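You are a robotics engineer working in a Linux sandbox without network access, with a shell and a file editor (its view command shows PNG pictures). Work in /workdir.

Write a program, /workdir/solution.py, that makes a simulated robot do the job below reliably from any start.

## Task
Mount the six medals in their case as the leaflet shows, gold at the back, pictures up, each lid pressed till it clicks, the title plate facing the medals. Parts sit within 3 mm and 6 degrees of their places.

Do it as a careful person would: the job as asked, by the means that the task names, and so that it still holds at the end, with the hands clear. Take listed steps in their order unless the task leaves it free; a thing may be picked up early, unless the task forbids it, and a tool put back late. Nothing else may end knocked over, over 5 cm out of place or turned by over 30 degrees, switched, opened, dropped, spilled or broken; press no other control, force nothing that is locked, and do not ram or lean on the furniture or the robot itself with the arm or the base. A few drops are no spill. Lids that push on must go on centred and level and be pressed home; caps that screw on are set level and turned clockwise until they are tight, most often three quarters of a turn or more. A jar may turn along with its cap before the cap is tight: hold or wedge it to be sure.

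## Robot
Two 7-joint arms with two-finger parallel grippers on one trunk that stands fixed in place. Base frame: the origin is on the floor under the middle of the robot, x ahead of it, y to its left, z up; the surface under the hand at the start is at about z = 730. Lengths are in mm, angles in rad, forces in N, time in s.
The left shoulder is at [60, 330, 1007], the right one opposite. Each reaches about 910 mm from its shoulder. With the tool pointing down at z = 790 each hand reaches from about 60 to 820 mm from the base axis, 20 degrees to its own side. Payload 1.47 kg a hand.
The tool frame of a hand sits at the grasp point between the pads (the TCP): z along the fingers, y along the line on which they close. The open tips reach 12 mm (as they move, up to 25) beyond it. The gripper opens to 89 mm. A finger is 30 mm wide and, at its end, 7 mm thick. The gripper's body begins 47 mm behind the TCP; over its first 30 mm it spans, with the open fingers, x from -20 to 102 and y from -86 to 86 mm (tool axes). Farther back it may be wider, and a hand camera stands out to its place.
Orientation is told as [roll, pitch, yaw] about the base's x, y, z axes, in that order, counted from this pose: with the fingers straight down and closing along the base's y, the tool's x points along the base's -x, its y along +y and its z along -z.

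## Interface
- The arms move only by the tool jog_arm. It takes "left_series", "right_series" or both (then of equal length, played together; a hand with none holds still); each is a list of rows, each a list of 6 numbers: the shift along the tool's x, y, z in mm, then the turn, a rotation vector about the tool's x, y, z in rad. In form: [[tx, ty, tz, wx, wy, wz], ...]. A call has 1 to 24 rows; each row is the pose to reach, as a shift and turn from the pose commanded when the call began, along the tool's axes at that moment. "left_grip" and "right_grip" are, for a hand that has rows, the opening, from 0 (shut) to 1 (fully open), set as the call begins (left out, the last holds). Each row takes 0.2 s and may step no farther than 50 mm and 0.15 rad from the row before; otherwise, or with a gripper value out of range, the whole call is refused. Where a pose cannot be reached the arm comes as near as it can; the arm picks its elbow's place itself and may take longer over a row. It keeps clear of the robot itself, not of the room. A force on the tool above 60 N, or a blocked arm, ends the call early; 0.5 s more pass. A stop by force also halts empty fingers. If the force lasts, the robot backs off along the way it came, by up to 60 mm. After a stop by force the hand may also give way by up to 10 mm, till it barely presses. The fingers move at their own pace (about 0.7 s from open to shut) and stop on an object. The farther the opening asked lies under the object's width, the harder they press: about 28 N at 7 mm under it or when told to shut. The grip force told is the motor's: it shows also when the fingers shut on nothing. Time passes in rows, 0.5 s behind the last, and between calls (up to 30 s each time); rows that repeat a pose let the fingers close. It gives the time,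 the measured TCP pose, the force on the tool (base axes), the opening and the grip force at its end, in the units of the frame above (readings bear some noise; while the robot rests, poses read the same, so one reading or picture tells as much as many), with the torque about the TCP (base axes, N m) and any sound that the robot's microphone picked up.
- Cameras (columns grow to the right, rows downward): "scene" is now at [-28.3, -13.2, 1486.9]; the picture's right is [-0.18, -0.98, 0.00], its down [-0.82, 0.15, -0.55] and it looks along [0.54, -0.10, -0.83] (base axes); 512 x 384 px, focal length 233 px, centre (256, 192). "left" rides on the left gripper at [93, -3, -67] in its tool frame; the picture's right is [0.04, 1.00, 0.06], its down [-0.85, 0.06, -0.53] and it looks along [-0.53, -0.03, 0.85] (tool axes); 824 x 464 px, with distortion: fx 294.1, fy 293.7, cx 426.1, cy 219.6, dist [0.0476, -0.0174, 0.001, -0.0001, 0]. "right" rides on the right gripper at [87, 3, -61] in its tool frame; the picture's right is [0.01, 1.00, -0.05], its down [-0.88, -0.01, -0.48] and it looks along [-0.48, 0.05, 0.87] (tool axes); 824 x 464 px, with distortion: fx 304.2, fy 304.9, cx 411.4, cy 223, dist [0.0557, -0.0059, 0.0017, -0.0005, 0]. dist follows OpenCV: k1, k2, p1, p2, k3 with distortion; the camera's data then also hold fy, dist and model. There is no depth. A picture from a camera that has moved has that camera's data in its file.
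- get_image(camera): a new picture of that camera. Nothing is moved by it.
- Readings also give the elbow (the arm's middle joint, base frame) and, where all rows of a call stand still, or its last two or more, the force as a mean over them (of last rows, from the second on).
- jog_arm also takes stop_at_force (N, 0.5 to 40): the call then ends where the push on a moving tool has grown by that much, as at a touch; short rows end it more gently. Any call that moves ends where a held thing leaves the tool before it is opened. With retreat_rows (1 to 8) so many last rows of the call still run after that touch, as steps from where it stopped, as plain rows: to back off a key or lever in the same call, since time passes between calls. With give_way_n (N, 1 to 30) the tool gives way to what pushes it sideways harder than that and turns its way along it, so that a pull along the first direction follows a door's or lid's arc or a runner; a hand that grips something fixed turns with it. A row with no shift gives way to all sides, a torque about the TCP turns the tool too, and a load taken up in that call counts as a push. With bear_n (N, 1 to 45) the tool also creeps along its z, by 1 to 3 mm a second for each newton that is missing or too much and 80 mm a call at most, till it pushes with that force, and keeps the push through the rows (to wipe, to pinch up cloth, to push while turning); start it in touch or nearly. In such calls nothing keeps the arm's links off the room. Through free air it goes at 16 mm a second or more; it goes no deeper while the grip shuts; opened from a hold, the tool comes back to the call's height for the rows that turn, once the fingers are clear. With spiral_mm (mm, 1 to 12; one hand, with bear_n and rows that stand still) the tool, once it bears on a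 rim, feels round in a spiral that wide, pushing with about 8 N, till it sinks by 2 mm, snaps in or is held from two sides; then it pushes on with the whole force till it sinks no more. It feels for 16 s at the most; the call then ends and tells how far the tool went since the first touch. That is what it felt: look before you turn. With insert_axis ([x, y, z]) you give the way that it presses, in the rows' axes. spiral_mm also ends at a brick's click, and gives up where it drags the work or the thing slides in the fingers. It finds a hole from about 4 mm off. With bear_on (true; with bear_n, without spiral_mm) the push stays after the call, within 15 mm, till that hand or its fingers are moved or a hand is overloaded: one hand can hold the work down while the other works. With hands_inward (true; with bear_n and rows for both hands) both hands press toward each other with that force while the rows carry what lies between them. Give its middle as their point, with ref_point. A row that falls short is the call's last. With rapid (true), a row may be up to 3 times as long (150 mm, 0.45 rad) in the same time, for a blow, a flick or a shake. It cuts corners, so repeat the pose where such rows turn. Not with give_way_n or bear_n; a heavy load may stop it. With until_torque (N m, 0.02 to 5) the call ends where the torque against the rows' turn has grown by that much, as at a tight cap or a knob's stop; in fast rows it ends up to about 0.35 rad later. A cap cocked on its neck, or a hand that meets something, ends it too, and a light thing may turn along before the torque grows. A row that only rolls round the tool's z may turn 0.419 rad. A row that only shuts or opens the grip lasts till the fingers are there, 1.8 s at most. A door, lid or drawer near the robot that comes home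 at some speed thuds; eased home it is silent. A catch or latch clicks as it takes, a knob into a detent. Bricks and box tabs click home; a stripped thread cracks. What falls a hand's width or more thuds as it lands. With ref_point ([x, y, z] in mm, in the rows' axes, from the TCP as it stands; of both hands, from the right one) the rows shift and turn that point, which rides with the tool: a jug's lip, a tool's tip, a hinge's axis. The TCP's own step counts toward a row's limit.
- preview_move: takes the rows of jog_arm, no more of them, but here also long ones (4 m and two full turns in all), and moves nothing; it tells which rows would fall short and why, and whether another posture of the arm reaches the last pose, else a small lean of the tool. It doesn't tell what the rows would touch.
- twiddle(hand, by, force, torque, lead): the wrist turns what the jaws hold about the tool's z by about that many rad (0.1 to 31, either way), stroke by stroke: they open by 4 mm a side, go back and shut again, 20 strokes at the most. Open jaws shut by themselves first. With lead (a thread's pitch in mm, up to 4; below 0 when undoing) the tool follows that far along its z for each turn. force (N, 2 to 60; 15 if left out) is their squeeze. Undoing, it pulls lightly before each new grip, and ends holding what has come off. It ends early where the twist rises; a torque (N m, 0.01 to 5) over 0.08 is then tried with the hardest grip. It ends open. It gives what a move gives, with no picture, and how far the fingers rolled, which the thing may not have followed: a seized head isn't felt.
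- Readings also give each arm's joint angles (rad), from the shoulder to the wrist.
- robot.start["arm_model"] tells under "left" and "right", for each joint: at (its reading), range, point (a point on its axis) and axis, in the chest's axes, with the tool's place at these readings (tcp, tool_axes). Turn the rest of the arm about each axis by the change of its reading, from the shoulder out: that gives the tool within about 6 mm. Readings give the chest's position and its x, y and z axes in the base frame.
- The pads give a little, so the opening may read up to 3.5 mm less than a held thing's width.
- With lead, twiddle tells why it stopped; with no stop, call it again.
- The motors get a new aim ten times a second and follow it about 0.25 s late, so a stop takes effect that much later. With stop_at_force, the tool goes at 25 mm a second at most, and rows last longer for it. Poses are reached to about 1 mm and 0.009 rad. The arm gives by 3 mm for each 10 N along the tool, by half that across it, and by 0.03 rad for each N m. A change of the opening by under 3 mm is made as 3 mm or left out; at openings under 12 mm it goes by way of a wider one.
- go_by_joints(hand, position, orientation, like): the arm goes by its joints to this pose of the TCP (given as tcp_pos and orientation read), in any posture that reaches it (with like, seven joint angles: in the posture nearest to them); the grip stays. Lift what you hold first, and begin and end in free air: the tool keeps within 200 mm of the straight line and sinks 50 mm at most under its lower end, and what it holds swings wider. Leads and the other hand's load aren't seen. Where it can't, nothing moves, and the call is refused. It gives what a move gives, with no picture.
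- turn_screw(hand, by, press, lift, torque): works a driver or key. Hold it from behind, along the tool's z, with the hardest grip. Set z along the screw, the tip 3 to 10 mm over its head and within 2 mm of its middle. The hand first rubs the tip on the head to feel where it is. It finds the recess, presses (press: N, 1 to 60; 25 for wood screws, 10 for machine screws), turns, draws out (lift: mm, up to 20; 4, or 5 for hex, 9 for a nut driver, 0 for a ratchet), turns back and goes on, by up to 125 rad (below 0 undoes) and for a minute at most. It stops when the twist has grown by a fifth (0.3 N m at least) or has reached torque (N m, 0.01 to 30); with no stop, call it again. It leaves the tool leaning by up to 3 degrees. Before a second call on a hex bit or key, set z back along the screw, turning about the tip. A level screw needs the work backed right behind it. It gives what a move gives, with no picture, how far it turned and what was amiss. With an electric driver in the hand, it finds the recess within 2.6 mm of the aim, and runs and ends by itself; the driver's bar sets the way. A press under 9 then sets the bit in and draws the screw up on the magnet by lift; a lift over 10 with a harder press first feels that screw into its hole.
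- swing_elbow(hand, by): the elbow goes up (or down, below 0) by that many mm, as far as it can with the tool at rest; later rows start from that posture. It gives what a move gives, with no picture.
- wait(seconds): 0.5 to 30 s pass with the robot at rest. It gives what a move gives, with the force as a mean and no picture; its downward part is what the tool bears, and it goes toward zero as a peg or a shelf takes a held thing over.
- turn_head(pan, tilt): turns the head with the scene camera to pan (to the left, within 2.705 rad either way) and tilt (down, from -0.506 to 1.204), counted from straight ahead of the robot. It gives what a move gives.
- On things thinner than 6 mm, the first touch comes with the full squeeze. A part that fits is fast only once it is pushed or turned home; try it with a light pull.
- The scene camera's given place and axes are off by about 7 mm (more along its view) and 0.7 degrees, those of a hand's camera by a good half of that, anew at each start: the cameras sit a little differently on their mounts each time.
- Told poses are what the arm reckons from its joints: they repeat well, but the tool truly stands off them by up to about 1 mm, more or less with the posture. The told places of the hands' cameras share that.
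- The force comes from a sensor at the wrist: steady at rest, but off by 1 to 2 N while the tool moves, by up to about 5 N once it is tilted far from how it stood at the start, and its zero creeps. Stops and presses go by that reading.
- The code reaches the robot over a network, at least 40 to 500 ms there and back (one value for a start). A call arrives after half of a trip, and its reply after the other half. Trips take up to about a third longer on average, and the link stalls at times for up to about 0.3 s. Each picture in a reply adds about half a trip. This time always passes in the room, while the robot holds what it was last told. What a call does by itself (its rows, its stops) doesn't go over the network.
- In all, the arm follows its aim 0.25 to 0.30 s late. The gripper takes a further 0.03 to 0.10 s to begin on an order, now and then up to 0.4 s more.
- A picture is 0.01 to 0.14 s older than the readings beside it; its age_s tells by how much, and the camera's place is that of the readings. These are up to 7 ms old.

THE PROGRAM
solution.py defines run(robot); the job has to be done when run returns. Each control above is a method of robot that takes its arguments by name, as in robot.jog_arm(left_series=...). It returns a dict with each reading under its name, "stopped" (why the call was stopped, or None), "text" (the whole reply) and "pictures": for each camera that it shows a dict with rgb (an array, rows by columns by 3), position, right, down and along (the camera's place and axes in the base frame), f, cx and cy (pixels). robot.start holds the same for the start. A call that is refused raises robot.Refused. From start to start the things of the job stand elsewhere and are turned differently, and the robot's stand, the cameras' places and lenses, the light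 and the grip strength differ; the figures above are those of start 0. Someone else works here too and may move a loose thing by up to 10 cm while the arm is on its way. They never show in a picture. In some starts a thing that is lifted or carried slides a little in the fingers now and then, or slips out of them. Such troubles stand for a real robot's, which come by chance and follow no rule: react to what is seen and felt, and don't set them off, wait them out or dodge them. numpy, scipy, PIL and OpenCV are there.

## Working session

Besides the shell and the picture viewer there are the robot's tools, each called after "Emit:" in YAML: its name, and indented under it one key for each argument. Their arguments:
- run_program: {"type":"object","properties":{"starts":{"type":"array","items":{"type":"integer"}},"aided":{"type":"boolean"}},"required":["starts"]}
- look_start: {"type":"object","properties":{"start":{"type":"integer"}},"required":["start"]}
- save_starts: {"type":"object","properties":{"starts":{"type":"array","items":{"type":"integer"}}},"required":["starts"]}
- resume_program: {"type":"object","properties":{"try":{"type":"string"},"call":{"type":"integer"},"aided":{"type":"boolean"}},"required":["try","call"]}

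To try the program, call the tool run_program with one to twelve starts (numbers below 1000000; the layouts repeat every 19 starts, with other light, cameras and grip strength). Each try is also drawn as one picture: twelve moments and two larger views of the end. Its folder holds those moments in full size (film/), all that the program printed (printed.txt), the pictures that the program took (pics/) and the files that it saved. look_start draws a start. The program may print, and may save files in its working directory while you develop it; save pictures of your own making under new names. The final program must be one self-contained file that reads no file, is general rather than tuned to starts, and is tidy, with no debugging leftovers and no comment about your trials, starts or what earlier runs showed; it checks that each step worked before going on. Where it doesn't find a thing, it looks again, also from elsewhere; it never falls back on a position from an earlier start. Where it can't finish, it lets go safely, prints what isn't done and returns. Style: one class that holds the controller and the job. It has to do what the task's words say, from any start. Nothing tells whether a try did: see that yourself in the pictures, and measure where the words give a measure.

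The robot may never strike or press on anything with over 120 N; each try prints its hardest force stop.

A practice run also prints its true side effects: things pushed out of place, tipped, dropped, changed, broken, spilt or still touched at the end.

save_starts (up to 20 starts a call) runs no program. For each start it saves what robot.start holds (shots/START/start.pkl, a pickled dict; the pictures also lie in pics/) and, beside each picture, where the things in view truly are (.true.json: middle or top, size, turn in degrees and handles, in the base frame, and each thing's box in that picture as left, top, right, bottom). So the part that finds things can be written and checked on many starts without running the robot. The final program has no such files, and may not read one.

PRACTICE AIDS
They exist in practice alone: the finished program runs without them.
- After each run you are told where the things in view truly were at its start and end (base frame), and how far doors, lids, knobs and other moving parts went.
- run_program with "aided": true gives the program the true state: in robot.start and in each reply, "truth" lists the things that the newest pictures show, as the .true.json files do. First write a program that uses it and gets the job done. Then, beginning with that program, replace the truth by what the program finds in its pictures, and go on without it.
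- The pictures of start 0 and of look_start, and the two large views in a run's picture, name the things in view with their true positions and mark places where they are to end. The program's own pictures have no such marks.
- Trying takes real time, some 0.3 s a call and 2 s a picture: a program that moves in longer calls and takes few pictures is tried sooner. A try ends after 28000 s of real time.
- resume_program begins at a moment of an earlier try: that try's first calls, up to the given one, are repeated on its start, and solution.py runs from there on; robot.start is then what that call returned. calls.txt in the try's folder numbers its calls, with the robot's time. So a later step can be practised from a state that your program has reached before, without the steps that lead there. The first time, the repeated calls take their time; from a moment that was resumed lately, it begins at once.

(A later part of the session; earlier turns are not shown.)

```bash
cd /workdir/dev && cat p2_job.py | sed -n 520,930p
```

```text
        self.let_go()

    def measure_held(self, view):
        """Notes how the part sits between the fingers; gives a medal's turn."""
        held, axes = self.held, axes_of(view.pose)
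        what = ([view], held.part.kind, held.part.size, self.scale)
        start = np.r_[from_tool(view.pose, held.centre), np.cross(UP, axes @ held.up)[:2]]
        found = fit_part(*what, start, [4, 4, 0.1, 0.2, 0.2], (16, 10, 6, 4))
        if held.part.kind in METALS:
            ray = unit(found.values[:3] - view.eye)
            centre = view.eye + ray * (ray @ (start[:3] - view.eye))
        else:
            found = fit_part(*what, found.values, [3, 3, 3, 0.2, 0.2], (4, 3))
            centre = found.values[:3]
        log("  held", (centre - start[:3]) @ axes, found.values[3:] - [0, 0, self.case[3]], found.score)  #dbg
        if not self.holds(held.width) or found.score < 0.45 or np.linalg.norm(found.values[3:5]) > 0.3:
            raise RuntimeError("a part did not sit well between the fingers")
        held.centre, held.up = (centre - view.pose[:3]) @ axes, part_axes(found.values)[:, 2] @ axes
        return found.values[5]

    def holes_for(self, part):
        return [hole for hole in self.lacking(part.kind)
                if hole[1] == part.size and len(self.stacks[hole]) == PARTS_BELOW[part.kind]]

    def mouth(self, kind, hole):
        """The middle of the rim that a part of this kind has to pass."""
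        return hole_centre(self.case, hole, 0.0 if kind == "capsule" else HEIGHT["capsule"] - HOLE_DEPTH)

    def lane_to(self, hole):
        """Points that lead to a hole between the two rows, over none of the other holes."""
        side = np.sign((self.aim[:3] - self.case[:3]) @ about_z(self.case[3])[:, 1])
        if side * HOLE_Y[hole[1]] > 50:
            return [on_case(self.case, HOLE_X[hole[0]], side * 150.0)]
        lane = np.mean(list(HOLE_X.values()))
        return [on_case(self.case, lane, y) for y in (side * 150.0, HOLE_Y[hole[1]] + side * 20.0)]

    def insert(self, plan):
        """Brings the held part down into its seat."""
        held, kind = self.held, self.held.part.kind
        self.travel(lifted(plan.end, 18.0), via=self.lane_to(plan.hole), rest=3)
        for nudge in [np.zeros(3), np.zeros(3), *(0.8 * ring(4)[0])]:
            view = self.look()
            turn = self.measure_held(view)
            self.measure_case(view, self.case)
            mouth = self.mouth(kind, plan.hole) + nudge
            yaw = self.aim[3] + wrapped(self.case[3] - turn) * (kind in METALS)
            level = np.arctan2(held.up[0], -held.up[2])
            pitch = level if abs(level - plan.pitch) > 0.05 else plan.pitch
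            goal = pose_for(mouth, held.centre - held.up * held.height / 2, yaw, pitch)
            self.land(lifted(goal, max(mouth[2] - tip_height(goal, held.width), 0)), 7.0, 2.5)
            for force in (7.0, 0.0):
                log("  landed", kind, plan.hole, (goal - self.pose)[:3], "tips", self.tips - mouth[2], self.force)  #dbg
                if goal[2] - self.pose[2] > 1.8 or (kind != "lid" and self.tips - mouth[2] < 1.2):
                    return
                if force:
                    self.push(8.0, force)
            self.move(lifted(self.aim, 10.0), rest=3)
        raise RuntimeError("a part did not go into its seat")

    def pinch(self, point, width, yaw, turn=0.0):
        """Shuts the finger tips to `width` round a point, which centres what lies there, and turns them."""
        pose = leaning(self.hand, point, width, yaw)
        self.travel(lifted(pose, 20.0), opening=width + 18)
        self.move(pose, stop_at_force=4.0)
        self.grip(width)
        self.move(np.r_[point + about_z(turn) @ (pose[:3] - point), pose[3] + turn, pose[4:]], rest=1)
        self.let_go()

    def seat(self, kind, hole):
        return hole_centre(self.case, hole, SEAT_HEIGHT[kind] + HEIGHT[kind] / 2 - HOLE_DEPTH)

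    def look_at_seat(self, kind, hole):
        """Tells whether a part lies level in its seat, and the turn that would set a medal upright."""
        seat = self.seat(kind, hole)
        found = fit_part([self.look()], kind, hole[1], self.scale, [*seat, 0, 0], [2, 2, 1, 0.1, 0.1], floor=self.case[2])
        log("  seated?", kind, hole, found.values[:3] - seat, found.values[3:] - [0, 0, self.case[3]], found.score)  #dbg
        seated = (found.score > 0.5 and np.linalg.norm(found.values[:3] - seat) < 3.5
                  and np.linalg.norm(found.values[3:5]) < 0.09)
        return seated, wrapped(self.case[3] - found.values[5])

    def secure(self, kind, hole):
        """Makes sure that a part lies in its seat; centres it with the finger tips where not."""
        seat, side = self.seat(kind, hole), self.hand.side
        ahead = bearing(self.hand, seat) + side * WRIST_RANGE[0]
        yaws = ahead + side * np.array([1.4, 1.0, 0.6])
        across = next((yaw for yaw in yaws if reaches(self.hand, leaning(self.hand, seat, 40.0, yaw))), ahead)
        pinches = [ahead, across, ahead, across]
        while not self.look_at_seat(kind, hole)[0]:
            log("NOT SEATED")  #dbg
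            if not pinches:
                raise RuntimeError("a part did not settle in its seat")
            self.pinch(self.mouth(kind, hole) + 0.8 * UP, 2 * radius_of(kind, hole[1]) * self.scale + 0.5, pinches.pop(0))

    def straighten(self, hole):
        """Turns a capsule in its hole, a closed one by its lid alone, till the medal's picture stands upright."""
        rim, side = hole_centre(self.case, hole, 4.8 if "lid" in self.stacks[hole] else 0.6), self.hand.side
        for _ in range(5):
            seated, turn = self.look_at_seat(hole[0], hole)
            if not seated or abs(turn) < 0.06:
                return
            log("NOT UPRIGHT")  #dbg
            turn = np.clip(turn, -0.8, 0.8)
            yaw = bearing(self.hand, rim) + side * (WRIST_RANGE[0] + max(-side * turn, 0))
            self.pinch(rim, 2 * CAPSULE_RADIUS[hole[1]] * self.scale - 4, yaw, turn)

    def press(self, hole):
        """Presses the middle of a lid with shut fingers, harder and harder, till it clicks.

        The hand gives way sideways, or the arm's flex would shove the mat.
        """
        top = hole_centre(self.case, hole, SEAT_HEIGHT["lid"] + HEIGHT["lid"] - HOLE_DEPTH)
        pose = leaning(self.hand, top, 0.0, self.aim[3])
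        self.travel(lifted(pose, 22.0), 45.0, opening=0.0, rest=4)
        self.land(lifted(pose, 2.0), 6.0)
        log("  lid top", self.tips - top[2], self.opening, hole in self.closed)  #dbg
        for force in (12, 20, 29, 38, 45):
            if hole not in self.closed:
                self.jog(rest=8, bear_n=force, give_way_n=2.0, insert_axis=(-UP @ axes_of(self.aim)).tolist())
                log("  pressed", force, self.tips - top[2], self.force, hole in self.closed)  #dbg
        self.jog(lifted(self.aim, 35.0), step=10.0, rest=0)
        self.grip(70.0)
        self.straighten(hole)

    def close_lids(self):
        """Presses again, twice at most, each lid that has not clicked or has come off."""
        for hole in 2 * HOLES:
            if hole not in self.closed:
                self.use_nearer_hand(hole_centre(self.case, hole))
                self.find_case()
                self.press(hole)
        return True

    def deliver(self, part):
        """Carries a part to a hole, which it names, or else to a better place on the mat."""
        plan = self.plan(part)
        self.pick(part, plan)
        if not plan.hole:
            self.set_down(plan.end)
            part.centre, part.tried = np.r_[from_tool(self.aim, plan.offset)[:2], self.mat + 8], []
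            self.loose.append(part)
            return None
        try:
            self.insert(plan)
        except RuntimeError:
            log("TROUBLE in insert", traceback.format_exc()[-200:])  #dbg
            fell_on_seat = apart(from_tool(self.aim, plan.offset), hole_centre(self.case, plan.hole)) < 6
            if self.holds(self.held.width) or not fell_on_seat:
                raise
        self.let_go()
        return plan.hole

    def mount(self, part):
        hole = self.hole_under(part)
        if part.tried or hole not in self.holes_for(part):
            hole = self.deliver(part)
        if hole:
            part.tried.append(self.aim[3])
            self.secure(part.kind, hole)
            self.forget(part)
            self.stacks[hole].append(part.kind)
            if part.kind == "lid":
                self.press(hole)
            elif part.kind in METALS:
                self.straighten(hole)

    def lacking(self, kind):
        return [hole for hole in HOLES if kind not in self.stacks[hole] and (kind not in METALS or hole[0] == kind)]

    def doubtful(self):
        """The parts, seen only from afar, of which more are listed than there can be."""
        listed = [(part.kind, part.size) for part in self.loose]
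        return [part for part in self.loose if not part.inspected and
                listed.count((part.kind, part.size)) > [size for _, size in self.lacking(part.kind)].count(part.size)]

    def mount_next(self, kind):
        """Deals with one loose part of this kind; tells whether all are mounted."""
        parts = [part for part in self.loose if part.kind == kind and self.holes_for(part)] or self.doubtful()
        if parts:
            part = min(parts, key=lambda p: apart(p.centre, self.aim) + 1000 * len(p.tried) + 800 * (p.score < 0.65)
                       + 400 * (self.nearer_hand(p.centre) is not self.hand) + 5000 * (self.beside_case(p.centre) > 0))
            self.inspect(part)
            if part.kind == kind and self.holes_for(part):
                self.mount(part)
        else:
            log("TROUBLE none known", kind)  #dbg
            self.mishaps += 1
            for hand in sorted(self.hands, key=lambda hand: hand is not self.hand):
                self.survey(hand)
        return not self.lacking(kind)

    # The title plate.

    def plate_candidates(self):
        """Yields where the plate was last seen, then what looks like it on the mat."""
        if self.plate is not None:
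            yield self.plate
        for x, y in ((-140, 0), (-90, 200), (-90, -200)):
            self.use_nearer_hand(self.on_mat(x, y))
            ground = self.on_mat(x, y)
            views = [self.look_at(ground, 260.0, yaw + 0.2 * (self.mishaps % 3), pitch)
                     for yaw, pitch in ((0.0, -0.2), (0.0, 0.35), (1.4, 0.0))]
            yield from search_plate(views, ground, self.board)

    def find_plate(self):
        """Notes the middle of the plate that stands on the mat, and which way its lettered face looks."""
        for rough in self.plate_candidates():
            self.use_nearer_hand(rough)
            above = np.r_[rough[:3] + 64 * UP, wrapped(2 * rough[5]) / 2 + self.hand.side * np.pi / 2, 0.0, 0.0]
            if self.overhang(above):
                continue
            plate = fit_plate(self.look_from(above, opening=44.0), rough, self.scale)
            log("plate", rough, plate)  #dbg
            if plate is None:
                continue
            asides = [about_z(plate[5]) @ [x, 0.0, -6.0] + about_z(above[3]) @ [60.0, 0.0, 0.0] for x in (85.0, -85.0)]
            details = [lettering(self.look_from(shifted(above, aside)), plate, self.scale) for aside in asides]
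            log("   lettering", np.array(details) * 100)  #dbg
            if max(details) > 2 * min(details) + 0.015:
                self.plate = np.r_[plate[:5], plate[5] + np.pi * np.argmax(details)]
                return
        raise RuntimeError("the title plate was not found")

    def plan_plate(self, plate, foot, most_lean):
        """The most upright grip with which a hand can set the plate on a point, facing forward, or None."""
        axes, half = part_axes(plate), PLATE_HALF * self.scale
        ways = product(np.arange(-2, 7) * 0.15, (0.0, 14.0, -14.0, 28.0, -28.0), {0.0, most_lean})
        for pitch, along, lean in sorted(ways, key=lambda way: 3 * abs(way[0]) + abs(way[1]) / 25 + 15 * way[2]):
            plans = []
            for hand, quarter in product(self.hands, (1, -1)):
                pose = unwound(hand, pose_for(plate[:3] + axes @ [0.0, along, -half[2]],
                                              hold_point(4.0, pitch, PROTRUSION["plate"]),
                                              plate[5] + quarter * np.pi / 2, pitch))
                plan = SimpleNamespace(hand=hand, lean=lean, width=2 * half[0], height=2 * half[2], source=pose,
                                       centre=(plate[:3] - pose[:3]) @ axes_of(pose), axes=axes_of(pose).T @ axes)
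                plan.end = plate_pose(hand, plan, foot, self.case[3] + np.pi, lean)
                if reaches(hand, pose) and reaches(hand, plan.end):
                    plans.append(plan)
            if plans:
                return min(plans, key=lambda p: max(wrist_turn(p.hand, p.source), wrist_turn(p.hand, p.end)))
        return None

    def plate_stands(self):
        """Yields the foot and the pose of a plate that stands on bare mat, facing forward, ready to be mounted."""
        for side, x in product((self.hand.side, -self.hand.side), (-50.0, 10.0)):
            foot = self.on_mat(x, side * 210.0)
            plate = np.r_[foot + PLATE_HALF[2] * self.scale * UP, 0.0, 0.0, self.case[3] + np.pi]
            if self.beside_case(foot) > 65 and self.plan_plate(plate, on_case(self.case, *SLOT), 0.0):
                yield foot, plate

    def pick_plate(self, plan):
        """Takes the plate, and chooses where to stand it if it cannot go into the slot from this grip."""
        self.use(plan.hand)
        self.travel(lifted(plan.source, 40.0), 55.0, opening=30.0, rest=3)
        self.raise_elbow()
        plate = fit_plate(self.look(), self.plate, self.scale)
        log("pick plate", self.hand.name, plan.source, plan.end, plan.lean, plate is not None and plate - self.plate)  #dbg
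        if plate is None or apart(plate, self.plate) > 6:
            raise RuntimeError("the title plate was no longer where it had been")
        plan.source = pose_for(plate[:3], plan.centre, plan.source[3] + plate[5] - self.plate[5], plan.source[4])
        self.move(lifted(plan.source, 30.0), plan.source, stop_at_force=4.0, opening=18.0)
        self.grip(0.0)
        log("  gripped", self.opening, self.readings[self.hand.name + "_gripper_force"], self.force, self.pose - plan.source)  #dbg
        if not self.holds(plan.width):
            raise RuntimeError("the fingers did not get hold of the title plate")
        self.held, plan.refuge = plan, plan.source
        for foot, plate in self.plate_stands():
            pose = plate_pose(self.hand, plan, foot, plate[5])
            if reaches(self.hand, pose):
                plan.refuge, self.plate = pose, plate
                break
        self.move(lifted(self.aim, 18.0), step=4.0, rest=0)

    def slot_pose(self, across=0.0, along=0.0):
        """The pose that sets the held plate's foot on the slot's mouth, or so far off it."""
        mouth = on_case(self.case, *(SLOT + [across, along, 0.0]))
        return plate_pose(self.hand, self.held, mouth, self.case[3] + np.pi, self.held.lean)

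    def feel_plate(self):
        """Sets the plate down beside the slot; notes and tells how far it has slid out of the fingers."""
        self.travel(lifted(self.slot_pose(across=-4.5), 22.0), 67.0, [on_case(self.case, -90.0, 0.0)], rest=3)
        self.measure_case(self.look(), self.case)
        goal = self.slot_pose(across=-4.5)
        if not self.land(lifted(goal, 2.0), 8.0):
            raise RuntimeError("the title plate did not meet the rim of its slot")
        log("  felt plate", goal - self.pose)  #dbg
        slid = self.pose[2] - goal[2]
        self.held.centre = self.held.centre - slid * UP @ axes_of(goal)
        self.move(lifted(self.aim, 4.0), lifted(self.slot_pose(), 10.0), rest=3)
        return slid

    def measure_plate(self):
        """Notes where the slot is and where the plate's end lies between the fingers."""
        view = self.look()
        held, axes = self.held, axes_of(view.pose)
        self.measure_case(view, self.case)
        outward = [1, np.sign(held.axes[0, 1]), 1]
        shift = plate_offset(view, from_tool(view.pose, held.centre), axes @ held.axes * outward, self.scale)
        log("  held plate", shift @ axes)  #dbg
        held.centre = held.centre + shift @ axes * [1, 0, 1]

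    def insert_plate(self):
        """Lowers the plate into its slot, feeling for it to either side if it meets the rim."""
        if self.feel_plate() > 2.5:
            raise RuntimeError("the title plate had slid in the fingers")
        for nudge in product((0.0, 0.5, -0.5), (0.0, 0.6, -0.6, 1.2, -1.2, 1.9, -1.9)):
            self.measure_plate()
            goal = self.slot_pose(*nudge)
            self.land(goal, 14.0)
            log("  landed plate", goal - self.pose, self.force, self.readings[self.hand.name + "_torque"])  #dbg
            if goal[2] - self.pose[2] > 3:
                self.push(12.0, 8.0)
                log("  pushed plate", goal - self.pose, self.force)  #dbg
            depth = goal[2] - self.pose[2]
            if depth > 7 or not self.holds(self.held.width):
                self.let_go()
                return
            if depth < -2.5:
                break
            self.move(lifted(self.aim, 10.0 + max(depth - 2, 0)), rest=3)
        raise RuntimeError("the title plate did not go into its slot")

    def plate_is_seated(self):
        """Tells whether the title shows over the slot, on the side of the medals."""
        seat = np.r_[on_case(self.case, SLOT[0], 0.0, PLATE_SEAT_HEIGHT), 0.0, 0.0, self.case[3] + np.pi]
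        view = self.look_at(seat[:3], 190.0, 0.0, -0.15)
        log("  plate seated?", lettering(view, seat, self.scale))  #dbg
        return lettering(view, seat, self.scale) > 0.04

    def mount_plate(self):
        """Puts the plate in its slot, or first turns it round on the mat; tells whether it is in."""
        self.find_plate()
        plan = self.plan_plate(self.plate, on_case(self.case, *SLOT), 0.03)
        if plan:
            self.pick_plate(plan)
            self.insert_plate()
            self.plate_mounted = self.plate_is_seated()
            return self.plate_mounted
        for foot, _ in self.plate_stands():
            plan = self.plan_plate(self.plate, foot, 0.0)
            if plan:
                self.pick_plate(plan)
                self.set_down(plan.refuge)
                return False
        raise RuntimeError("no hand reaches both the title plate and the slot")

    # The whole job.

    def release(self):
        """Puts down what the hand holds, and takes the hand away."""
        if self.held and self.holds(self.held.width):
            self.set_down(self.held.refuge)
        elif not self.parked:
            self.let_go()

    def recover(self):
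        """Frees the hand, finds the case again and looks round the place of a mishap."""
        if self.hand.mounts: self.look()  #dbg
        self.release()
        place = self.aim
        self.park()
        if self.hand.calibrated:
            self.find_case()
            target = np.r_[place[:2], self.mat]
            self.note(self.discs_in(self.look_at(target, 260.0, 0.4 * (self.mishaps % 3), 0.2), target, (150, 170)))

    def persist(self, attempts, step, *arguments):
        """Repeats a step till it tells that it is done; tells whether it got there."""
        troubled = False
        for _ in range(attempts):
            try:
                if troubled:
                    self.recover()
                troubled = False
                if step(*arguments):
                    return True
            except self.troubles as trouble:
                print(f"Looking again, because {str(trouble)[:120]}")
                log("TROUBLE", trouble, "" if isinstance(trouble, RuntimeError) else traceback.format_exc())  #dbg
                self.mishaps += 1
                troubled = True
        return False

    def report(self):
        left = [f"{kind} of the {SIZES[size]} {metal} place" for metal, size in HOLES
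                for kind in ("capsule", "medal", "lid")[len(self.stacks[metal, size]):]]
        left += [f"click of the {SIZES[size]} {metal} lid" for metal, size in HOLES
                 if "lid" in self.stacks[metal, size] and (metal, size) not in self.closed]
        left += [] if self.plate_mounted else ["title plate"]
        print("Not done: " + ", ".join(left) if left else "The medals and the title plate are mounted.")

    def run(self):
        steps = [(3, self.spot_case)]
        for hand in self.hands:
            steps += [(4, self.calibrate, hand), (3, self.survey, hand)]
        steps += [(3, self.note_obstacles), *((24, self.mount_next, kind) for kind in ("capsule", *METALS, "lid")),
                  (3, self.close_lids), (12, self.mount_plate)]
        for step in steps:
            if not self.persist(*step):
                break
        with suppress(*self.troubles):
            self.release()
        with suppress(*self.troubles):
            self.park()
        self.report()


def run(robot):
    MedalMounter(robot).run()
```

```bash
cd /workdir/dev && cat x_plate.py p9_debug.py; for r in 018_start237 018_start223; do echo == $r; grep -n "set down" ../runs/$r/log.txt | head -20; done
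```

```text
_Base = MedalMounter
class MedalMounter(_Base):
    def pick_plate(self, plan):
        rng = vars(_STATE).setdefault("rng", np.random.default_rng(int(self.case[0] * 1000)))
        n = _STATE.n = getattr(_STATE, "n", 0) + 1
        if n <= 4:
            def grip(opening):
                del self.grip
                dz, th = rng.uniform(3, 12), rng.uniform(-.06, .06)
                log("INJECT slide", dz, th * 100)
                self.move(self.aim + np.r_[-dz * axes_of(self.aim)[:, 2], 0, th, 0]); self.grip(opening)
            self.grip = grip
        try: super().pick_plate(plan)
        finally: vars(self).pop("grip", None)
    def straighten(self, hole):
        done = vars(_STATE).setdefault("turned", [])
        if "lid" in self.stacks[hole] and hole not in done:
            done.append(hole); real = self.look_at_seat
            def fake(kind, hole):
                del self.look_at_seat; real(kind, hole); log("INJECT turn"); return True, (0.15, -0.25, 0.35)[hole[1]]
            self.look_at_seat = fake
        super().straighten(hole)
_print = print
def print(*a):
    if "Looking" not in str(a[0]) and a[0] != "calls": _print(*a)


import pickle, copy, traceback, time as _time
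np.set_printoptions(suppress=True, precision=3, linewidth=250)
_LOG = []; _KEPT = []; _STATE = SimpleNamespace(calls=0, t=0.0, cost={})
def _fmt(a):
    if isinstance(a, (float, np.floating)): return f"{a:.2f}"
    if isinstance(a, np.ndarray) and a.ndim == 1: return "[" + " ".join(f"{v:.2f}" if i < 3 else f"{v:.3f}" for i, v in enumerate(a)) + "]"
    if isinstance(a, tuple): return "(" + " ".join(map(_fmt, a)) + ")"
    if isinstance(a, SimpleNamespace): return "{" + " ".join(f"{k}={_fmt(v)}" for k, v in vars(a).items() if k not in ("view", "hand")) + "}"
    return str(a)
def log(*a): _LOG.append(f"{_STATE.calls:4d} " + " ".join(map(_fmt, a)))
def extra(r):
    return [l for l in r.get("text", "").split("\n") if not l.startswith(("left_", "right_", "time", "chest", "head", "left joints", "right joints"))]
def keep(job, view):
    state = copy.deepcopy({k: v for k, v in vars(job).items() if k not in ("robot", "readings", "troubles") and not callable(v)})
    v = {k: v for k, v in vars(view).items() if k not in ("rgb", "layers", "free")}
    _KEPT.append((_STATE.calls, job.hand.name, v, job.opening, state))
_SEEN = []
def _truth(r):
    t = r.get("truth")
    if not t: return
    try:
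        for th in (t.get("things", sum([v["things"] if isinstance(v, dict) else v for v in t.values() if isinstance(v, (list, dict))], [])) if isinstance(t, dict) else t):
            c = np.array(th.get("centre") or th.get("top"), float)
            if not any(n == th["name"] and np.linalg.norm(c - o) < 2.5 and abs(k - th["tilt"]) < 4 for n, o, k in _SEEN):
                _SEEN.append((th["name"], c, th["tilt"])); log("      TRUE", th["name"], c.tolist(), th["yaw"], th["tilt"])
    except Exception as e:
        if len(_LOG) < 50: log("truth?", repr(e), str(t)[:300])
class _Proxy:
    def __init__(s, r): s._r = r; s.start = r.start; s.Refused = r.Refused
    def __getattr__(s, n):
        def call(**k):
            t = _time.time(); r = getattr(s._r, n)(**k); _STATE.calls += 1; _STATE.cost[n] = round(_STATE.cost.get(n, 0) + _time.time() - t, 1)
            if n != "get_image":
                e = [l[:200] for l in extra(r) if "as much as was asked" not in l and "mean" not in l and "stops so far" not in l and not l.startswith("truth")]
                if e: log("      <" + n + ">", e)
                _STATE.t = r.get("time", _STATE.t)
            _truth(r)
            return r
        return call
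def run(robot):
    t = _time.time()
    try: MedalMounter(_Proxy(robot)).run()
    except Exception: log(traceback.format_exc()); print(traceback.format_exc()[-600:])
    print("calls", _STATE.calls, "sim", _STATE.t, "real", round(_time.time() - t), "cpu", round(_time.process_time()), _STATE.cost)
    open("log.txt", "w").write("\n".join(_LOG) + "\n"); pickle.dump(_KEPT, open("kept.pkl", "wb"))
== 018_start237
1119: 142   set down [-0.54 0.18 1.54 -0.002 -0.004 0.004]
1176: 210   set down [0.63 0.14 1.43 0.000 -0.002 0.003]
1278: 322   set down [0.75 -0.06 0.29 0.002 -0.001 0.005]
1981: 656   set down [0.35 0.66 3.43 -0.008 0.001 0.000]
2023: 720   set down [-0.84 0.37 10.95 -0.001 -0.002 -0.003]
2044: 753   set down [0.36 -1.48 7.45 0.006 0.003 0.008]
2094: 789   set down [0.76 0.33 6.58 0.002 0.002 0.004]
2289: 909   set down [-0.31 -0.49 1.89 0.001 0.000 0.005]
== 018_start223
1174: 142   set down [0.34 0.38 1.61 0.001 -0.000 -0.002]
1573: 597   set down [0.19 -0.05 3.80 0.001 -0.002 -0.001]
2090: 682   set down [-0.31 0.49 1.67 0.001 0.004 0.001]
2137: 753   set down [0.94 0.31 11.10 -0.002 -0.003 -0.002]
```

```bash
cd /workdir/dev && sed -n 1960,2330p ../runs/018_start237/log.txt | grep -v "^ *[0-9]*  disc\|TRUE [^t]" | cut -c1-200 | head -130
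```

```text
 624 INJECT turn
 624 NOT UPRIGHT
 631   seated? silver (silver 1) [0.57 0.12 -0.93] [-0.00 -0.01 -0.22] 0.90
 631 NOT UPRIGHT
 638   seated? silver (silver 1) [0.34 0.24 -0.79] [-0.01 -0.02 -0.01] 0.89
 642    option capsule 0 [886.30 -402.25 719.89 0.102 -0.012 0.000] 0.40 -0.47 -0.14
 642    option capsule 1 [871.16 -388.19 735.00 0.069 -0.014 0.000] 0.40 -0.34 -0.14
 642    option capsule 2 [860.16 -377.68 748.11 0.085 0.094 0.000] 0.50 -0.31 -0.14
 642    option lid 0 [867.09 -384.40 740.16 0.071 0.039 0.000] 0.51 -0.59 -0.14
 642    option lid 1 [857.37 -374.93 750.52 -0.002 -0.002 0.000] 0.95 -0.66 -0.14
 642    option lid 2 [847.83 -365.15 760.84 -0.084 -0.029 0.000] 0.62 -0.44 -0.14
 642    option silver 0 [869.52 -376.06 747.49 0.129 -0.099 -3.103] 0.32 -0.34 -0.14
 642    option silver 1 [856.38 -376.40 753.68 0.028 0.004 0.453] 0.22 -0.08 -0.14
 642 inspect lid 1 [856.37 -374.20 751.52] -> {kind=lid size=1 radius=23.23 centre=[857.37 -374.93 750.52] slant=[-0.00 -0.00] turn=0.00 score=0.95 tone=-0.66 yellow=-0.14}
 647 pick right [856.58 -374.60 770.72 -0.386 -0.400 0.000] pitch -0.40 yaw -0.19 cost 5.60 1.08 [733.47 -207.01 771.41] shift [1.05 -0.15 0.21] 0.91
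 649   felt -0.47 0.00 0.01 1046.00 [-0.133, 1.269, 0.265, 0.745, -0.515, 0.801, -2.56]
 651   gripped -0.86 27.90 [-0.30 0.50 2.40] [-0.12 -0.50 1.03]
 656   set down [0.35 0.66 3.43 -0.008 0.001 0.000]
 668    option capsule 0 [742.62 -222.13 723.87 0.207 0.025 0.000] 0.46 -0.50 -0.15
 668    option capsule 1 [737.54 -213.87 736.36 0.112 -0.038 0.000] 0.51 -0.80 -0.15
 668    option capsule 2 [732.10 -206.13 749.65 -0.077 -0.144 0.000] 0.44 -0.31 -0.15
 668    option lid 0 [739.38 -214.54 736.33 0.047 0.096 0.000] 0.57 -0.91 -0.15
 668    option lid 1 [732.91 -206.47 750.53 -0.000 0.002 0.000] 0.97 -0.92 -0.15
 668    option lid 2 [726.60 -198.73 763.66 -0.044 -0.147 0.000] 0.55 -0.62 -0.15
 668    option silver 0 [735.62 -209.71 756.22 0.091 -0.191 2.380] 0.22 -0.23 -0.15
 668    option silver 1 [738.58 -209.74 745.46 -0.005 0.093 0.149] 0.20 -0.22 -0.15
 668 inspect lid 1 [734.51 -206.70 755.28] -> {kind=lid size=1 radius=23.23 centre=[732.91 -206.47 750.53] slant=[-0.00 0.00] turn=0.00 score=0.97 tone=-0.92 yellow=-0.15}
 671 pick right [738.00 -207.23 772.25 -0.148 -0.160 0.000] pitch -0.16 yaw -0.04 cost 1.23 0.00 (gold 1) shift [0.44 0.25 0.18] 0.93
 673   felt -0.22 0.00 0.27 1143.00 [-0.079, 0.93, 0.391, 1.33, -0.501, 0.822, -2.525]
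 675   gripped -0.86 27.90 [-0.40 0.60 0.10] [-0.74 -0.07 0.10]
 678   held [0.21 0.35 -0.43] [-0.00 0.00 -0.11] 0.92
 678   case [0.06 -0.03 -0.03 -0.000 0.000 -0.000 0.000] 0.94
 680   landed lid (gold 1) [0.15 -0.13 3.18] tips -3.65 [-0.90 0.80 0.60]
 683   seated? lid (gold 1) [0.66 0.43 0.06] [0.00 -0.00 -0.11] 0.93
 686   lid top 0.20 0.00 False
 687       <jog_arm> ['heard: snap']
 687   pressed 12 -1.91 [-2.70 0.00 12.10] True
 690   seated? gold (gold 1) [0.19 -0.65 -0.73] [-0.00 -0.01 -0.00] 0.91
 690 INJECT turn
 690 NOT UPRIGHT
 697   seated? gold (gold 1) [0.98 0.18 -0.93] [0.00 -0.01 -0.25] 0.91
 697 NOT UPRIGHT
 704   seated? gold (gold 1) [1.22 0.55 -0.74] [0.01 -0.01 -0.00] 0.91
 706    plate edge 1.00 8.41
 706 plate [564.03 -33.49 763.91 0.000 0.000 0.195] [563.79 -33.30 764.19 0.000 0.000 0.195]
 710    lettering [13.89 0.57]
 712    plate edge 0.99 7.53
 712 pick plate right [563.79 -33.30 787.38 -1.376 0.000 0.000] [669.45 -253.18 788.08 -4.599 0.000 0.000] 0.00 [-0.01 0.05 -0.18 0.000 0.000 0.000]
 713 INJECT slide 10.53 -2.70
 715   gripped 4.10 26.10 [-0.30 1.30 -0.20] [0.55 0.37 10.97 -0.006 -0.026 -0.005]
 716       TRUE title plate [564.0, -34.0, 783.0] 101.00 1
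 717       TRUE title plate [665.0, -245.0, 806.0] -76.00 2
 718       TRUE title plate [669.0, -254.0, 785.0] -84.00 2
 719       TRUE title plate [668.0, -253.0, 778.0] -84.00 2
 720       TRUE title plate [669.0, -253.0, 766.0] -84.00 1
 720   set down [-0.84 0.37 10.95 -0.001 -0.002 -0.003]
 724       TRUE title plate [669.0, -253.0, 770.0] -84.00 0
 731    plate edge 0.99 8.26
 731 plate [669.45 -253.18 764.89 0.000 0.000 3.255] [669.66 -253.40 764.01 0.000 0.000 3.255]
 735    lettering [15.32 0.81]
 737   parked right [-2.023, 0.871, 2.276, 2.222, -0.618, 1.576, -2.07]
 739       <swing_elbow> ['left hand out of reach, approached as far as the arm can: row 1']
 740    plate edge 0.96 3.62
 740 pick plate left [668.09 -239.63 789.94 1.684 0.900 0.000] [770.53 -14.71 818.79 1.684 0.900 -0.000] 0.00 [-1.04 0.30 0.40 0.000 0.000 0.000]
 741 INJECT slide 11.06 -1.68
 743   gripped 4.10 25.80 [0.00 -0.10 -0.20] [-1.27 7.96 6.99 -0.002 -0.017 -0.000]
 744       TRUE title plate [669.0, -253.0, 782.0] -84.00 0
 745       TRUE title plate [768.0, -38.0, 807.0] -84.00 1
 746   case [-0.21 -0.21 0.04 0.002 0.000 0.000 -0.002] 0.88
 747       TRUE title plate [769.0, -38.0, 794.0] -83.00 1
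 748   felt plate [-0.26 0.15 -7.44 0.001 -0.002 0.007]
 749       TRUE title plate [773.0, -36.0, 802.0] -84.00 1
 749 TROUBLE the title plate had slid in the fingers 
 751       TRUE title plate [622.0, 158.0, 788.0] -84.00 0
 752       TRUE title plate [622.0, 158.0, 780.0] -84.00 0
 753       TRUE title plate [622.0, 157.0, 765.0] -84.00 0
 753   set down [0.36 -1.48 7.45 0.006 0.003 0.008]
 757       TRUE title plate [622.0, 157.0, 771.0] -84.00 0
 763   parked left [-2.026, 0.873, 2.281, 2.224, -0.618, 1.576, -2.072]
 765   case [0.57 0.15 -0.33 -0.003 0.000 -0.001 0.002] 0.71
 767    option gold 2 [555.40 143.81 757.00 -0.204 0.018 -0.397] 0.29 -0.15 0.49
 767    option gold 2 [556.96 142.95 754.72 0.360 0.335 -1.437] 0.28 -0.14 0.49
 767    option gold 2 [556.14 143.55 753.81 -0.240 0.417 -0.250] 0.30 -0.15 0.49
 767    option gold 2 [555.95 143.36 754.57 -0.167 0.308 -0.289] 0.28 -0.16 0.49
 767    option gold 2 [556.46 143.37 757.13 -0.249 -0.177 -1.132] 0.29 -0.15 0.49
 767    option gold 2 [557.59 144.14 754.97 0.056 -0.552 -0.192] 0.31 -0.10 0.49
 767    option gold 2 [556.27 144.82 755.93 0.226 -0.262 -0.250] 0.27 -0.11 0.49
 767    option gold 2 [546.19 223.85 755.41 0.069 -0.047 1.989] 0.30 -0.23 0.38
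 767    option gold 2 [547.14 224.76 757.91 0.234 0.006 -1.849] 0.30 -0.20 0.38
 767    option gold 2 [545.92 224.04 755.37 0.238 0.013 2.014] 0.30 -0.22 0.38
 767    option gold 2 [546.11 222.18 751.13 -0.504 0.218 -2.732] 0.32 -0.16 0.38
 767    option gold 2 [547.82 222.88 757.53 -0.318 -0.199 -1.515] 0.28 -0.22 0.38
 767    option gold 2 [548.76 224.08 756.73 -0.048 -0.444 -1.739] 0.27 -0.18 0.38
 767    option gold 2 [546.04 223.76 757.60 0.288 -0.018 1.994] 0.31 -0.22 0.38
 767    option gold 2 [536.91 306.20 757.13 0.171 0.029 -0.375] 0.34 -0.30 0.37
 767    option gold 2 [536.59 307.42 755.74 0.307 0.095 -0.343] 0.34 -0.28 0.37
 767    option gold 2 [536.98 306.61 755.96 -0.025 0.436 -0.919] 0.30 -0.31 0.37
 767    option gold 2 [535.17 303.76 755.94 -0.411 0.346 -0.188] 0.33 -0.24 0.37
 767    option gold 2 [537.61 302.55 756.06 -0.505 -0.220 0.393] 0.34 -0.33 0.37
 767    option gold 2 [538.92 307.01 753.65 0.002 -0.397 -0.862] 0.30 -0.28 0.37
 767    option gold 2 [536.73 306.81 756.56 0.266 0.055 -0.359] 0.34 -0.28 0.37
 767    option capsule 0 [635.10 28.91 770.64 0.137 0.187 0.000] 0.47 -0.34 -0.21
 767    option capsule 1 [637.59 31.51 769.36 0.121 0.009 0.000] 0.60 0.05 -0.21
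 767    option lid 0 [637.73 32.29 769.97 -0.002 0.002 0.000] 0.86 -0.76 -0.21
 767    option lid 1 [634.86 29.46 771.43 0.028 -0.225 0.000] 0.60 0.04 -0.21
 767    option silver 0 [636.20 33.83 770.11 0.043 0.024 0.132] 0.90 0.19 -0.21
 769    plate edge 0.93 9.18
 769 plate [621.31 167.35 764.04 0.000 0.000 3.255] [622.15 157.79 763.63 0.000 0.000 3.250]
 773    lettering [15.99 1.12]
 775    plate edge 0.96 2.24
 775 pick plate left [620.64 171.56 789.57 1.679 0.900 0.000] [770.93 -14.90 817.65 1.683 0.900 0.000] 0.00 [0.21 -0.11 1.71 0.000 0.000 0.005]
 776 INJECT slide 7.97 3.92
 778   gripped 4.10 25.60 [-0.50 -0.40 0.20] [-0.66 6.23 4.99 -0.001 0.033 0.004]
 779       TRUE title plate [622.0, 157.0, 783.0] -84.00 0
 780       TRUE title plate [769.0, -34.0, 806.0] -84.00 2
 781   case [-0.61 -0.40 0.27 0.004 0.000 -0.000 -0.001] 0.88
 782       TRUE title plate [768.0, -34.0, 793.0] -83.00 0
 783   felt plate [-0.47 -0.01 -6.65 -0.006 -0.002 -0.002]
 784 TROUBLE the title plate had slid in the fingers 
 786       TRUE title plate [622.0, 162.0, 789.0] -84.00 0
 787       TRUE title plate [623.0, 162.0, 780.0] -84.00 0
 788       TRUE title plate [623.0, 162.0, 765.0] -84.00 0
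 789   set down [0.76 0.33 6.58 0.002 0.002 0.004]
 793       TRUE title plate [623.0, 162.0, 770.0] -84.00 0
 799   parked left [-2.032, 0.874, 2.286, 2.229, -0.621, 1.573, -2.073]
 801   case [0.89 0.46 -0.19 -0.001 0.000 0.000 0.001] 0.74
 803    option gold 2 [555.91 143.38 758.49 -0.075 -0.023 -0.394] 0.29 -0.16 0.44
 803    option gold 2 [556.94 143.43 755.79 0.210 0.124 -1.355] 0.26 -0.17 0.44
 803    option gold 2 [556.43 143.48 755.20 -0.144 0.490 -0.226] 0.30 -0.16 0.44
 803    option gold 2 [556.07 143.48 755.83 -0.306 0.141 -0.292] 0.27 -0.16 0.44
```

```bash
cd /workdir/dev && sed -n 1555,2170p ../runs/018_start223/log.txt | grep -v "^ *[0-9]*  disc\|TRUE [^t]" | cut -c1-200 | head -90
```

```text
 572 NOT UPRIGHT
 579   seated? silver (silver 1) [0.17 -0.39 -1.00] [0.01 0.00 -0.00] 0.85
 583    option capsule 0 [851.95 -341.88 758.51 0.085 -0.235 0.000] 0.36 -0.40 -0.15
 583    option capsule 1 [857.78 -347.88 740.33 0.089 0.038 0.000] 0.42 -0.54 -0.15
 583    option capsule 2 [848.15 -343.05 752.19 0.076 0.101 0.000] 0.53 -0.33 -0.15
 583    option lid 0 [854.36 -346.88 744.63 0.048 0.047 0.000] 0.56 -0.70 -0.15
 583    option lid 1 [846.13 -341.99 753.71 -0.002 0.001 0.000] 0.88 -0.79 -0.15
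 583    option lid 2 [838.24 -337.46 762.29 -0.084 -0.096 0.000] 0.58 -0.48 -0.15
 583    option silver 0 [855.87 -346.84 747.65 -0.091 0.077 0.822] 0.28 -0.34 -0.15
 583    option silver 1 [851.56 -342.68 748.68 0.006 -0.073 0.263] 0.45 -0.17 -0.15
 583 inspect lid 1 [844.84 -341.30 754.30] -> {kind=lid size=1 radius=22.90 centre=[846.13 -341.99 753.71] slant=[-0.00 0.00] turn=0.00 score=0.88 tone=-0.79 yellow=-0.15}
 588 pick right [845.29 -341.69 774.05 -0.345 -0.400 0.000] pitch -0.40 yaw -0.18 cost 5.45 0.95 [720.36 -177.88 774.24] shift [0.29 -0.17 0.06] 0.93
 590   felt -0.24 0.00 -0.11 1060.00 [-0.255, 1.244, 0.595, 0.881, -0.913, 0.843, -2.393]
 592   gripped -0.60 25.40 [-0.20 -0.20 2.20] [0.43 -0.38 0.86]
 597   set down [0.19 -0.05 3.80 0.001 -0.002 -0.001]
 609    option capsule 0 [734.22 -185.11 727.72 -0.017 -0.037 0.000] 0.43 -0.63 -0.23
 609    option capsule 1 [727.08 -181.14 742.00 0.056 0.034 0.000] 0.46 -0.79 -0.23
 609    option lid 0 [728.79 -182.13 741.37 0.065 0.094 0.000] 0.55 -0.78 -0.23
 609    option lid 1 [722.02 -178.07 753.10 -0.005 -0.002 0.000] 0.92 -0.94 -0.23
 609    option silver 0 [725.53 -180.15 747.96 0.028 0.004 0.957] 0.16 -0.41 -0.23
 609 inspect lid 1 [722.11 -178.00 758.03] -> {kind=lid size=1 radius=22.90 centre=[722.02 -178.07 753.10] slant=[-0.01 -0.00] turn=0.00 score=0.92 tone=-0.94 yellow=-0.23}
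 612 pick right [729.07 -178.81 773.95 -0.104 -0.080 0.000] pitch -0.08 yaw 0.12 cost 0.49 0.00 (gold 1) shift [0.30 0.25 0.11] 0.88
 614   felt -0.05 0.00 0.65 1114.00 [-0.197, 1.066, 0.707, 1.208, -0.744, 1.038, -2.459]
 616   gripped -0.20 22.80 [0.10 -0.10 0.00] [0.87 0.70 -0.01]
 619   held [1.69 0.00 -0.40] [-0.00 -0.00 -0.12] 0.87
 619   case [0.21 0.20 0.06 -0.002 0.000 -0.001 -0.000] 0.80
 621   landed lid (gold 1) [-0.10 0.40 3.18] tips -3.48 [-0.50 -0.20 0.40]
 624   seated? lid (gold 1) [0.74 -0.28 -0.62] [-0.00 -0.01 -0.12] 0.86
 627   lid top 0.24 0.00 False
 628   pressed 12 -0.65 [-0.90 -0.20 11.40] False
 629       <jog_arm> ['heard: snap']
 629   pressed 20 -1.93 [-0.90 0.30 18.60] True
 632   seated? gold (gold 1) [1.31 -0.75 -2.41] [0.01 -0.00 0.03] 0.81
 632 INJECT turn
 632 NOT UPRIGHT
 639   seated? gold (gold 1) [1.01 -1.16 -0.82] [-0.01 -0.01 -0.26] 0.84
 639 NOT UPRIGHT
 646   seated? gold (gold 1) [0.86 -0.48 -1.02] [0.01 0.00 0.02] 0.85
 646 TROUBLE none known lid
 654    option capsule 0 [626.74 -13.04 774.09 -0.781 -0.404 0.000] 0.42 -0.45 -0.21
 654    option capsule 1 [625.88 -7.49 774.86 0.515 0.027 0.000] 0.48 -0.58 -0.21
 654    option capsule 2 [622.04 -8.49 769.73 -0.049 -0.027 0.000] 0.73 0.09 -0.21
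 654    option lid 0 [622.59 -12.56 774.57 -0.321 0.664 0.000] 0.51 -0.57 -0.21
 654    option lid 1 [621.26 -9.17 775.08 0.072 -0.011 0.000] 0.80 -0.86 -0.21
 654    option lid 2 [624.52 -6.12 773.87 0.022 0.008 0.000] 0.48 0.02 -0.21
 654    option silver 0 [622.28 -10.05 775.55 0.304 0.125 1.131] 0.36 -0.06 -0.21
 654    option silver 1 [620.74 -9.84 773.95 -0.185 -0.136 0.108] 0.85 0.06 -0.21
 654    option capsule 1 [630.36 -90.15 774.88 -0.046 0.267 0.000] 0.37 -0.37 -0.21
 654    option capsule 2 [631.62 -85.92 774.71 -0.311 -0.163 0.000] 0.49 -0.48 -0.21
 654    option lid 1 [634.35 -80.69 774.61 0.335 -0.172 0.000] 0.52 -0.71 -0.21
 654    option lid 2 [630.40 -80.79 773.77 -0.038 -0.035 0.000] 0.93 -0.80 -0.21
 654    option silver 0 [624.94 -84.73 776.71 0.255 0.021 -0.053] 0.31 -0.45 -0.21
 654    option silver 1 [630.61 -81.43 772.66 0.055 -0.010 -0.402] 0.30 -0.13 -0.21
 654    option silver 2 [630.03 -80.89 770.19 0.008 -0.002 0.131] 0.71 0.11 -0.21
 654    option capsule 0 [696.27 0.77 774.63 0.189 -0.183 0.000] 0.52 -0.64 -0.01
 654    option capsule 1 [701.20 1.55 774.99 0.066 -0.274 0.000] 0.47 -0.44 -0.01
 654    option lid 0 [692.48 -4.08 774.39 0.129 0.189 0.000] 0.52 -0.67 -0.01
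 654    option lid 1 [693.85 -0.53 774.93 0.006 -0.004 0.000] 0.82 -0.99 -0.01
 654    option silver 0 [695.63 -1.94 772.35 -0.057 0.135 1.087] 0.34 -0.22 -0.01
 654    option capsule 1 [700.05 -79.12 774.81 -0.023 0.233 0.000] 0.42 -0.41 -0.07
 654    option capsule 2 [709.71 -74.90 774.84 0.026 -0.345 0.000] 0.49 -0.35 -0.07
 654    option lid 1 [699.04 -74.54 774.26 0.443 0.104 0.000] 0.52 -0.55 -0.07
 654    option lid 2 [702.59 -71.61 774.13 -0.005 -0.010 0.000] 0.86 -0.92 -0.07
 654    option silver 0 [707.72 -66.16 775.19 0.378 -0.228 3.223] 0.31 -0.47 -0.07
 654    option silver 1 [707.58 -73.67 775.29 -0.223 0.062 2.694] 0.30 -0.52 -0.07
 654    option silver 2 [702.48 -71.84 771.78 0.007 0.069 0.114] 0.69 -0.18 -0.07
 654    option capsule 0 [684.79 77.11 771.20 -0.025 -0.002 0.000] 0.66 0.67 0.89
 654    option capsule 1 [680.62 76.80 775.18 0.138 -0.053 0.000] 0.50 0.24 0.89
 654    option lid 0 [685.65 74.22 775.23 -0.026 -0.200 0.000] 0.49 0.41 0.89
 654    option lid 1 [687.16 80.67 775.39 0.083 0.019 0.000] 0.46 -0.09 0.89
 654    option gold 0 [685.44 77.34 771.67 -0.003 0.010 0.117] 0.92 -0.05 0.89
 654    option gold 2 [575.26 -205.35 761.60 0.029 -0.293 1.966] 0.30 -0.20 0.27
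 654    option gold 2 [574.01 -203.63 754.83 0.177 0.414 2.142] 0.32 -0.12 0.27
 654    option gold 2 [573.67 -203.76 755.64 0.165 0.436 2.149] 0.32 -0.11 0.27
 654    option gold 2 [576.85 -204.44 759.69 -0.385 0.148 2.570] 0.30 -0.18 0.27
 654    option gold 2 [575.05 -203.78 760.65 -0.370 -0.274 0.087] 0.31 -0.18 0.27
 654    option gold 2 [574.66 -205.40 763.12 0.135 -0.232 1.976] 0.31 -0.21 0.27
 654    option gold 2 [575.35 -205.23 761.54 0.082 -0.316 1.965] 0.30 -0.20 0.27
 654    option capsule 0 [618.34 -12.75 773.52 -0.218 0.122 0.000] 0.45 -0.76 -0.22
 654    option capsule 1 [614.80 -9.89 775.72 -0.000 -0.028 0.000] 0.54 -0.60 -0.22
 654    option lid 0 [617.51 -12.61 774.67 0.152 0.104 0.000] 0.61 -0.75 -0.22
 654    option lid 1 [620.38 -8.75 774.31 -0.002 0.009 0.000] 0.82 -0.96 -0.22
 654    option silver 0 [628.99 -4.06 775.16 0.561 0.159 -2.544] 0.37 -0.39 -0.22
 654    option capsule 1 [625.66 -75.93 774.73 0.183 0.175 0.000] 0.38 -0.75 -0.24
 654    option capsule 2 [628.54 -83.99 774.63 0.079 0.338 0.000] 0.54 -0.59 -0.24
 654    option lid 1 [625.68 -82.26 773.97 0.210 0.043 0.000] 0.54 -0.83 -0.24
 654    option lid 2 [629.62 -80.23 774.00 -0.001 0.015 0.000] 0.86 -1.00 -0.24
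 654    option silver 0 [639.03 -76.80 773.15 -0.016 0.126 2.721] 0.28 -0.39 -0.24
 654    option silver 1 [635.81 -79.35 775.31 0.206 0.282 -2.608] 0.32 -0.55 -0.24
 654    option silver 2 [633.55 -83.43 776.89 -0.092 0.092 -0.733] 0.38 -0.24 -0.24
```

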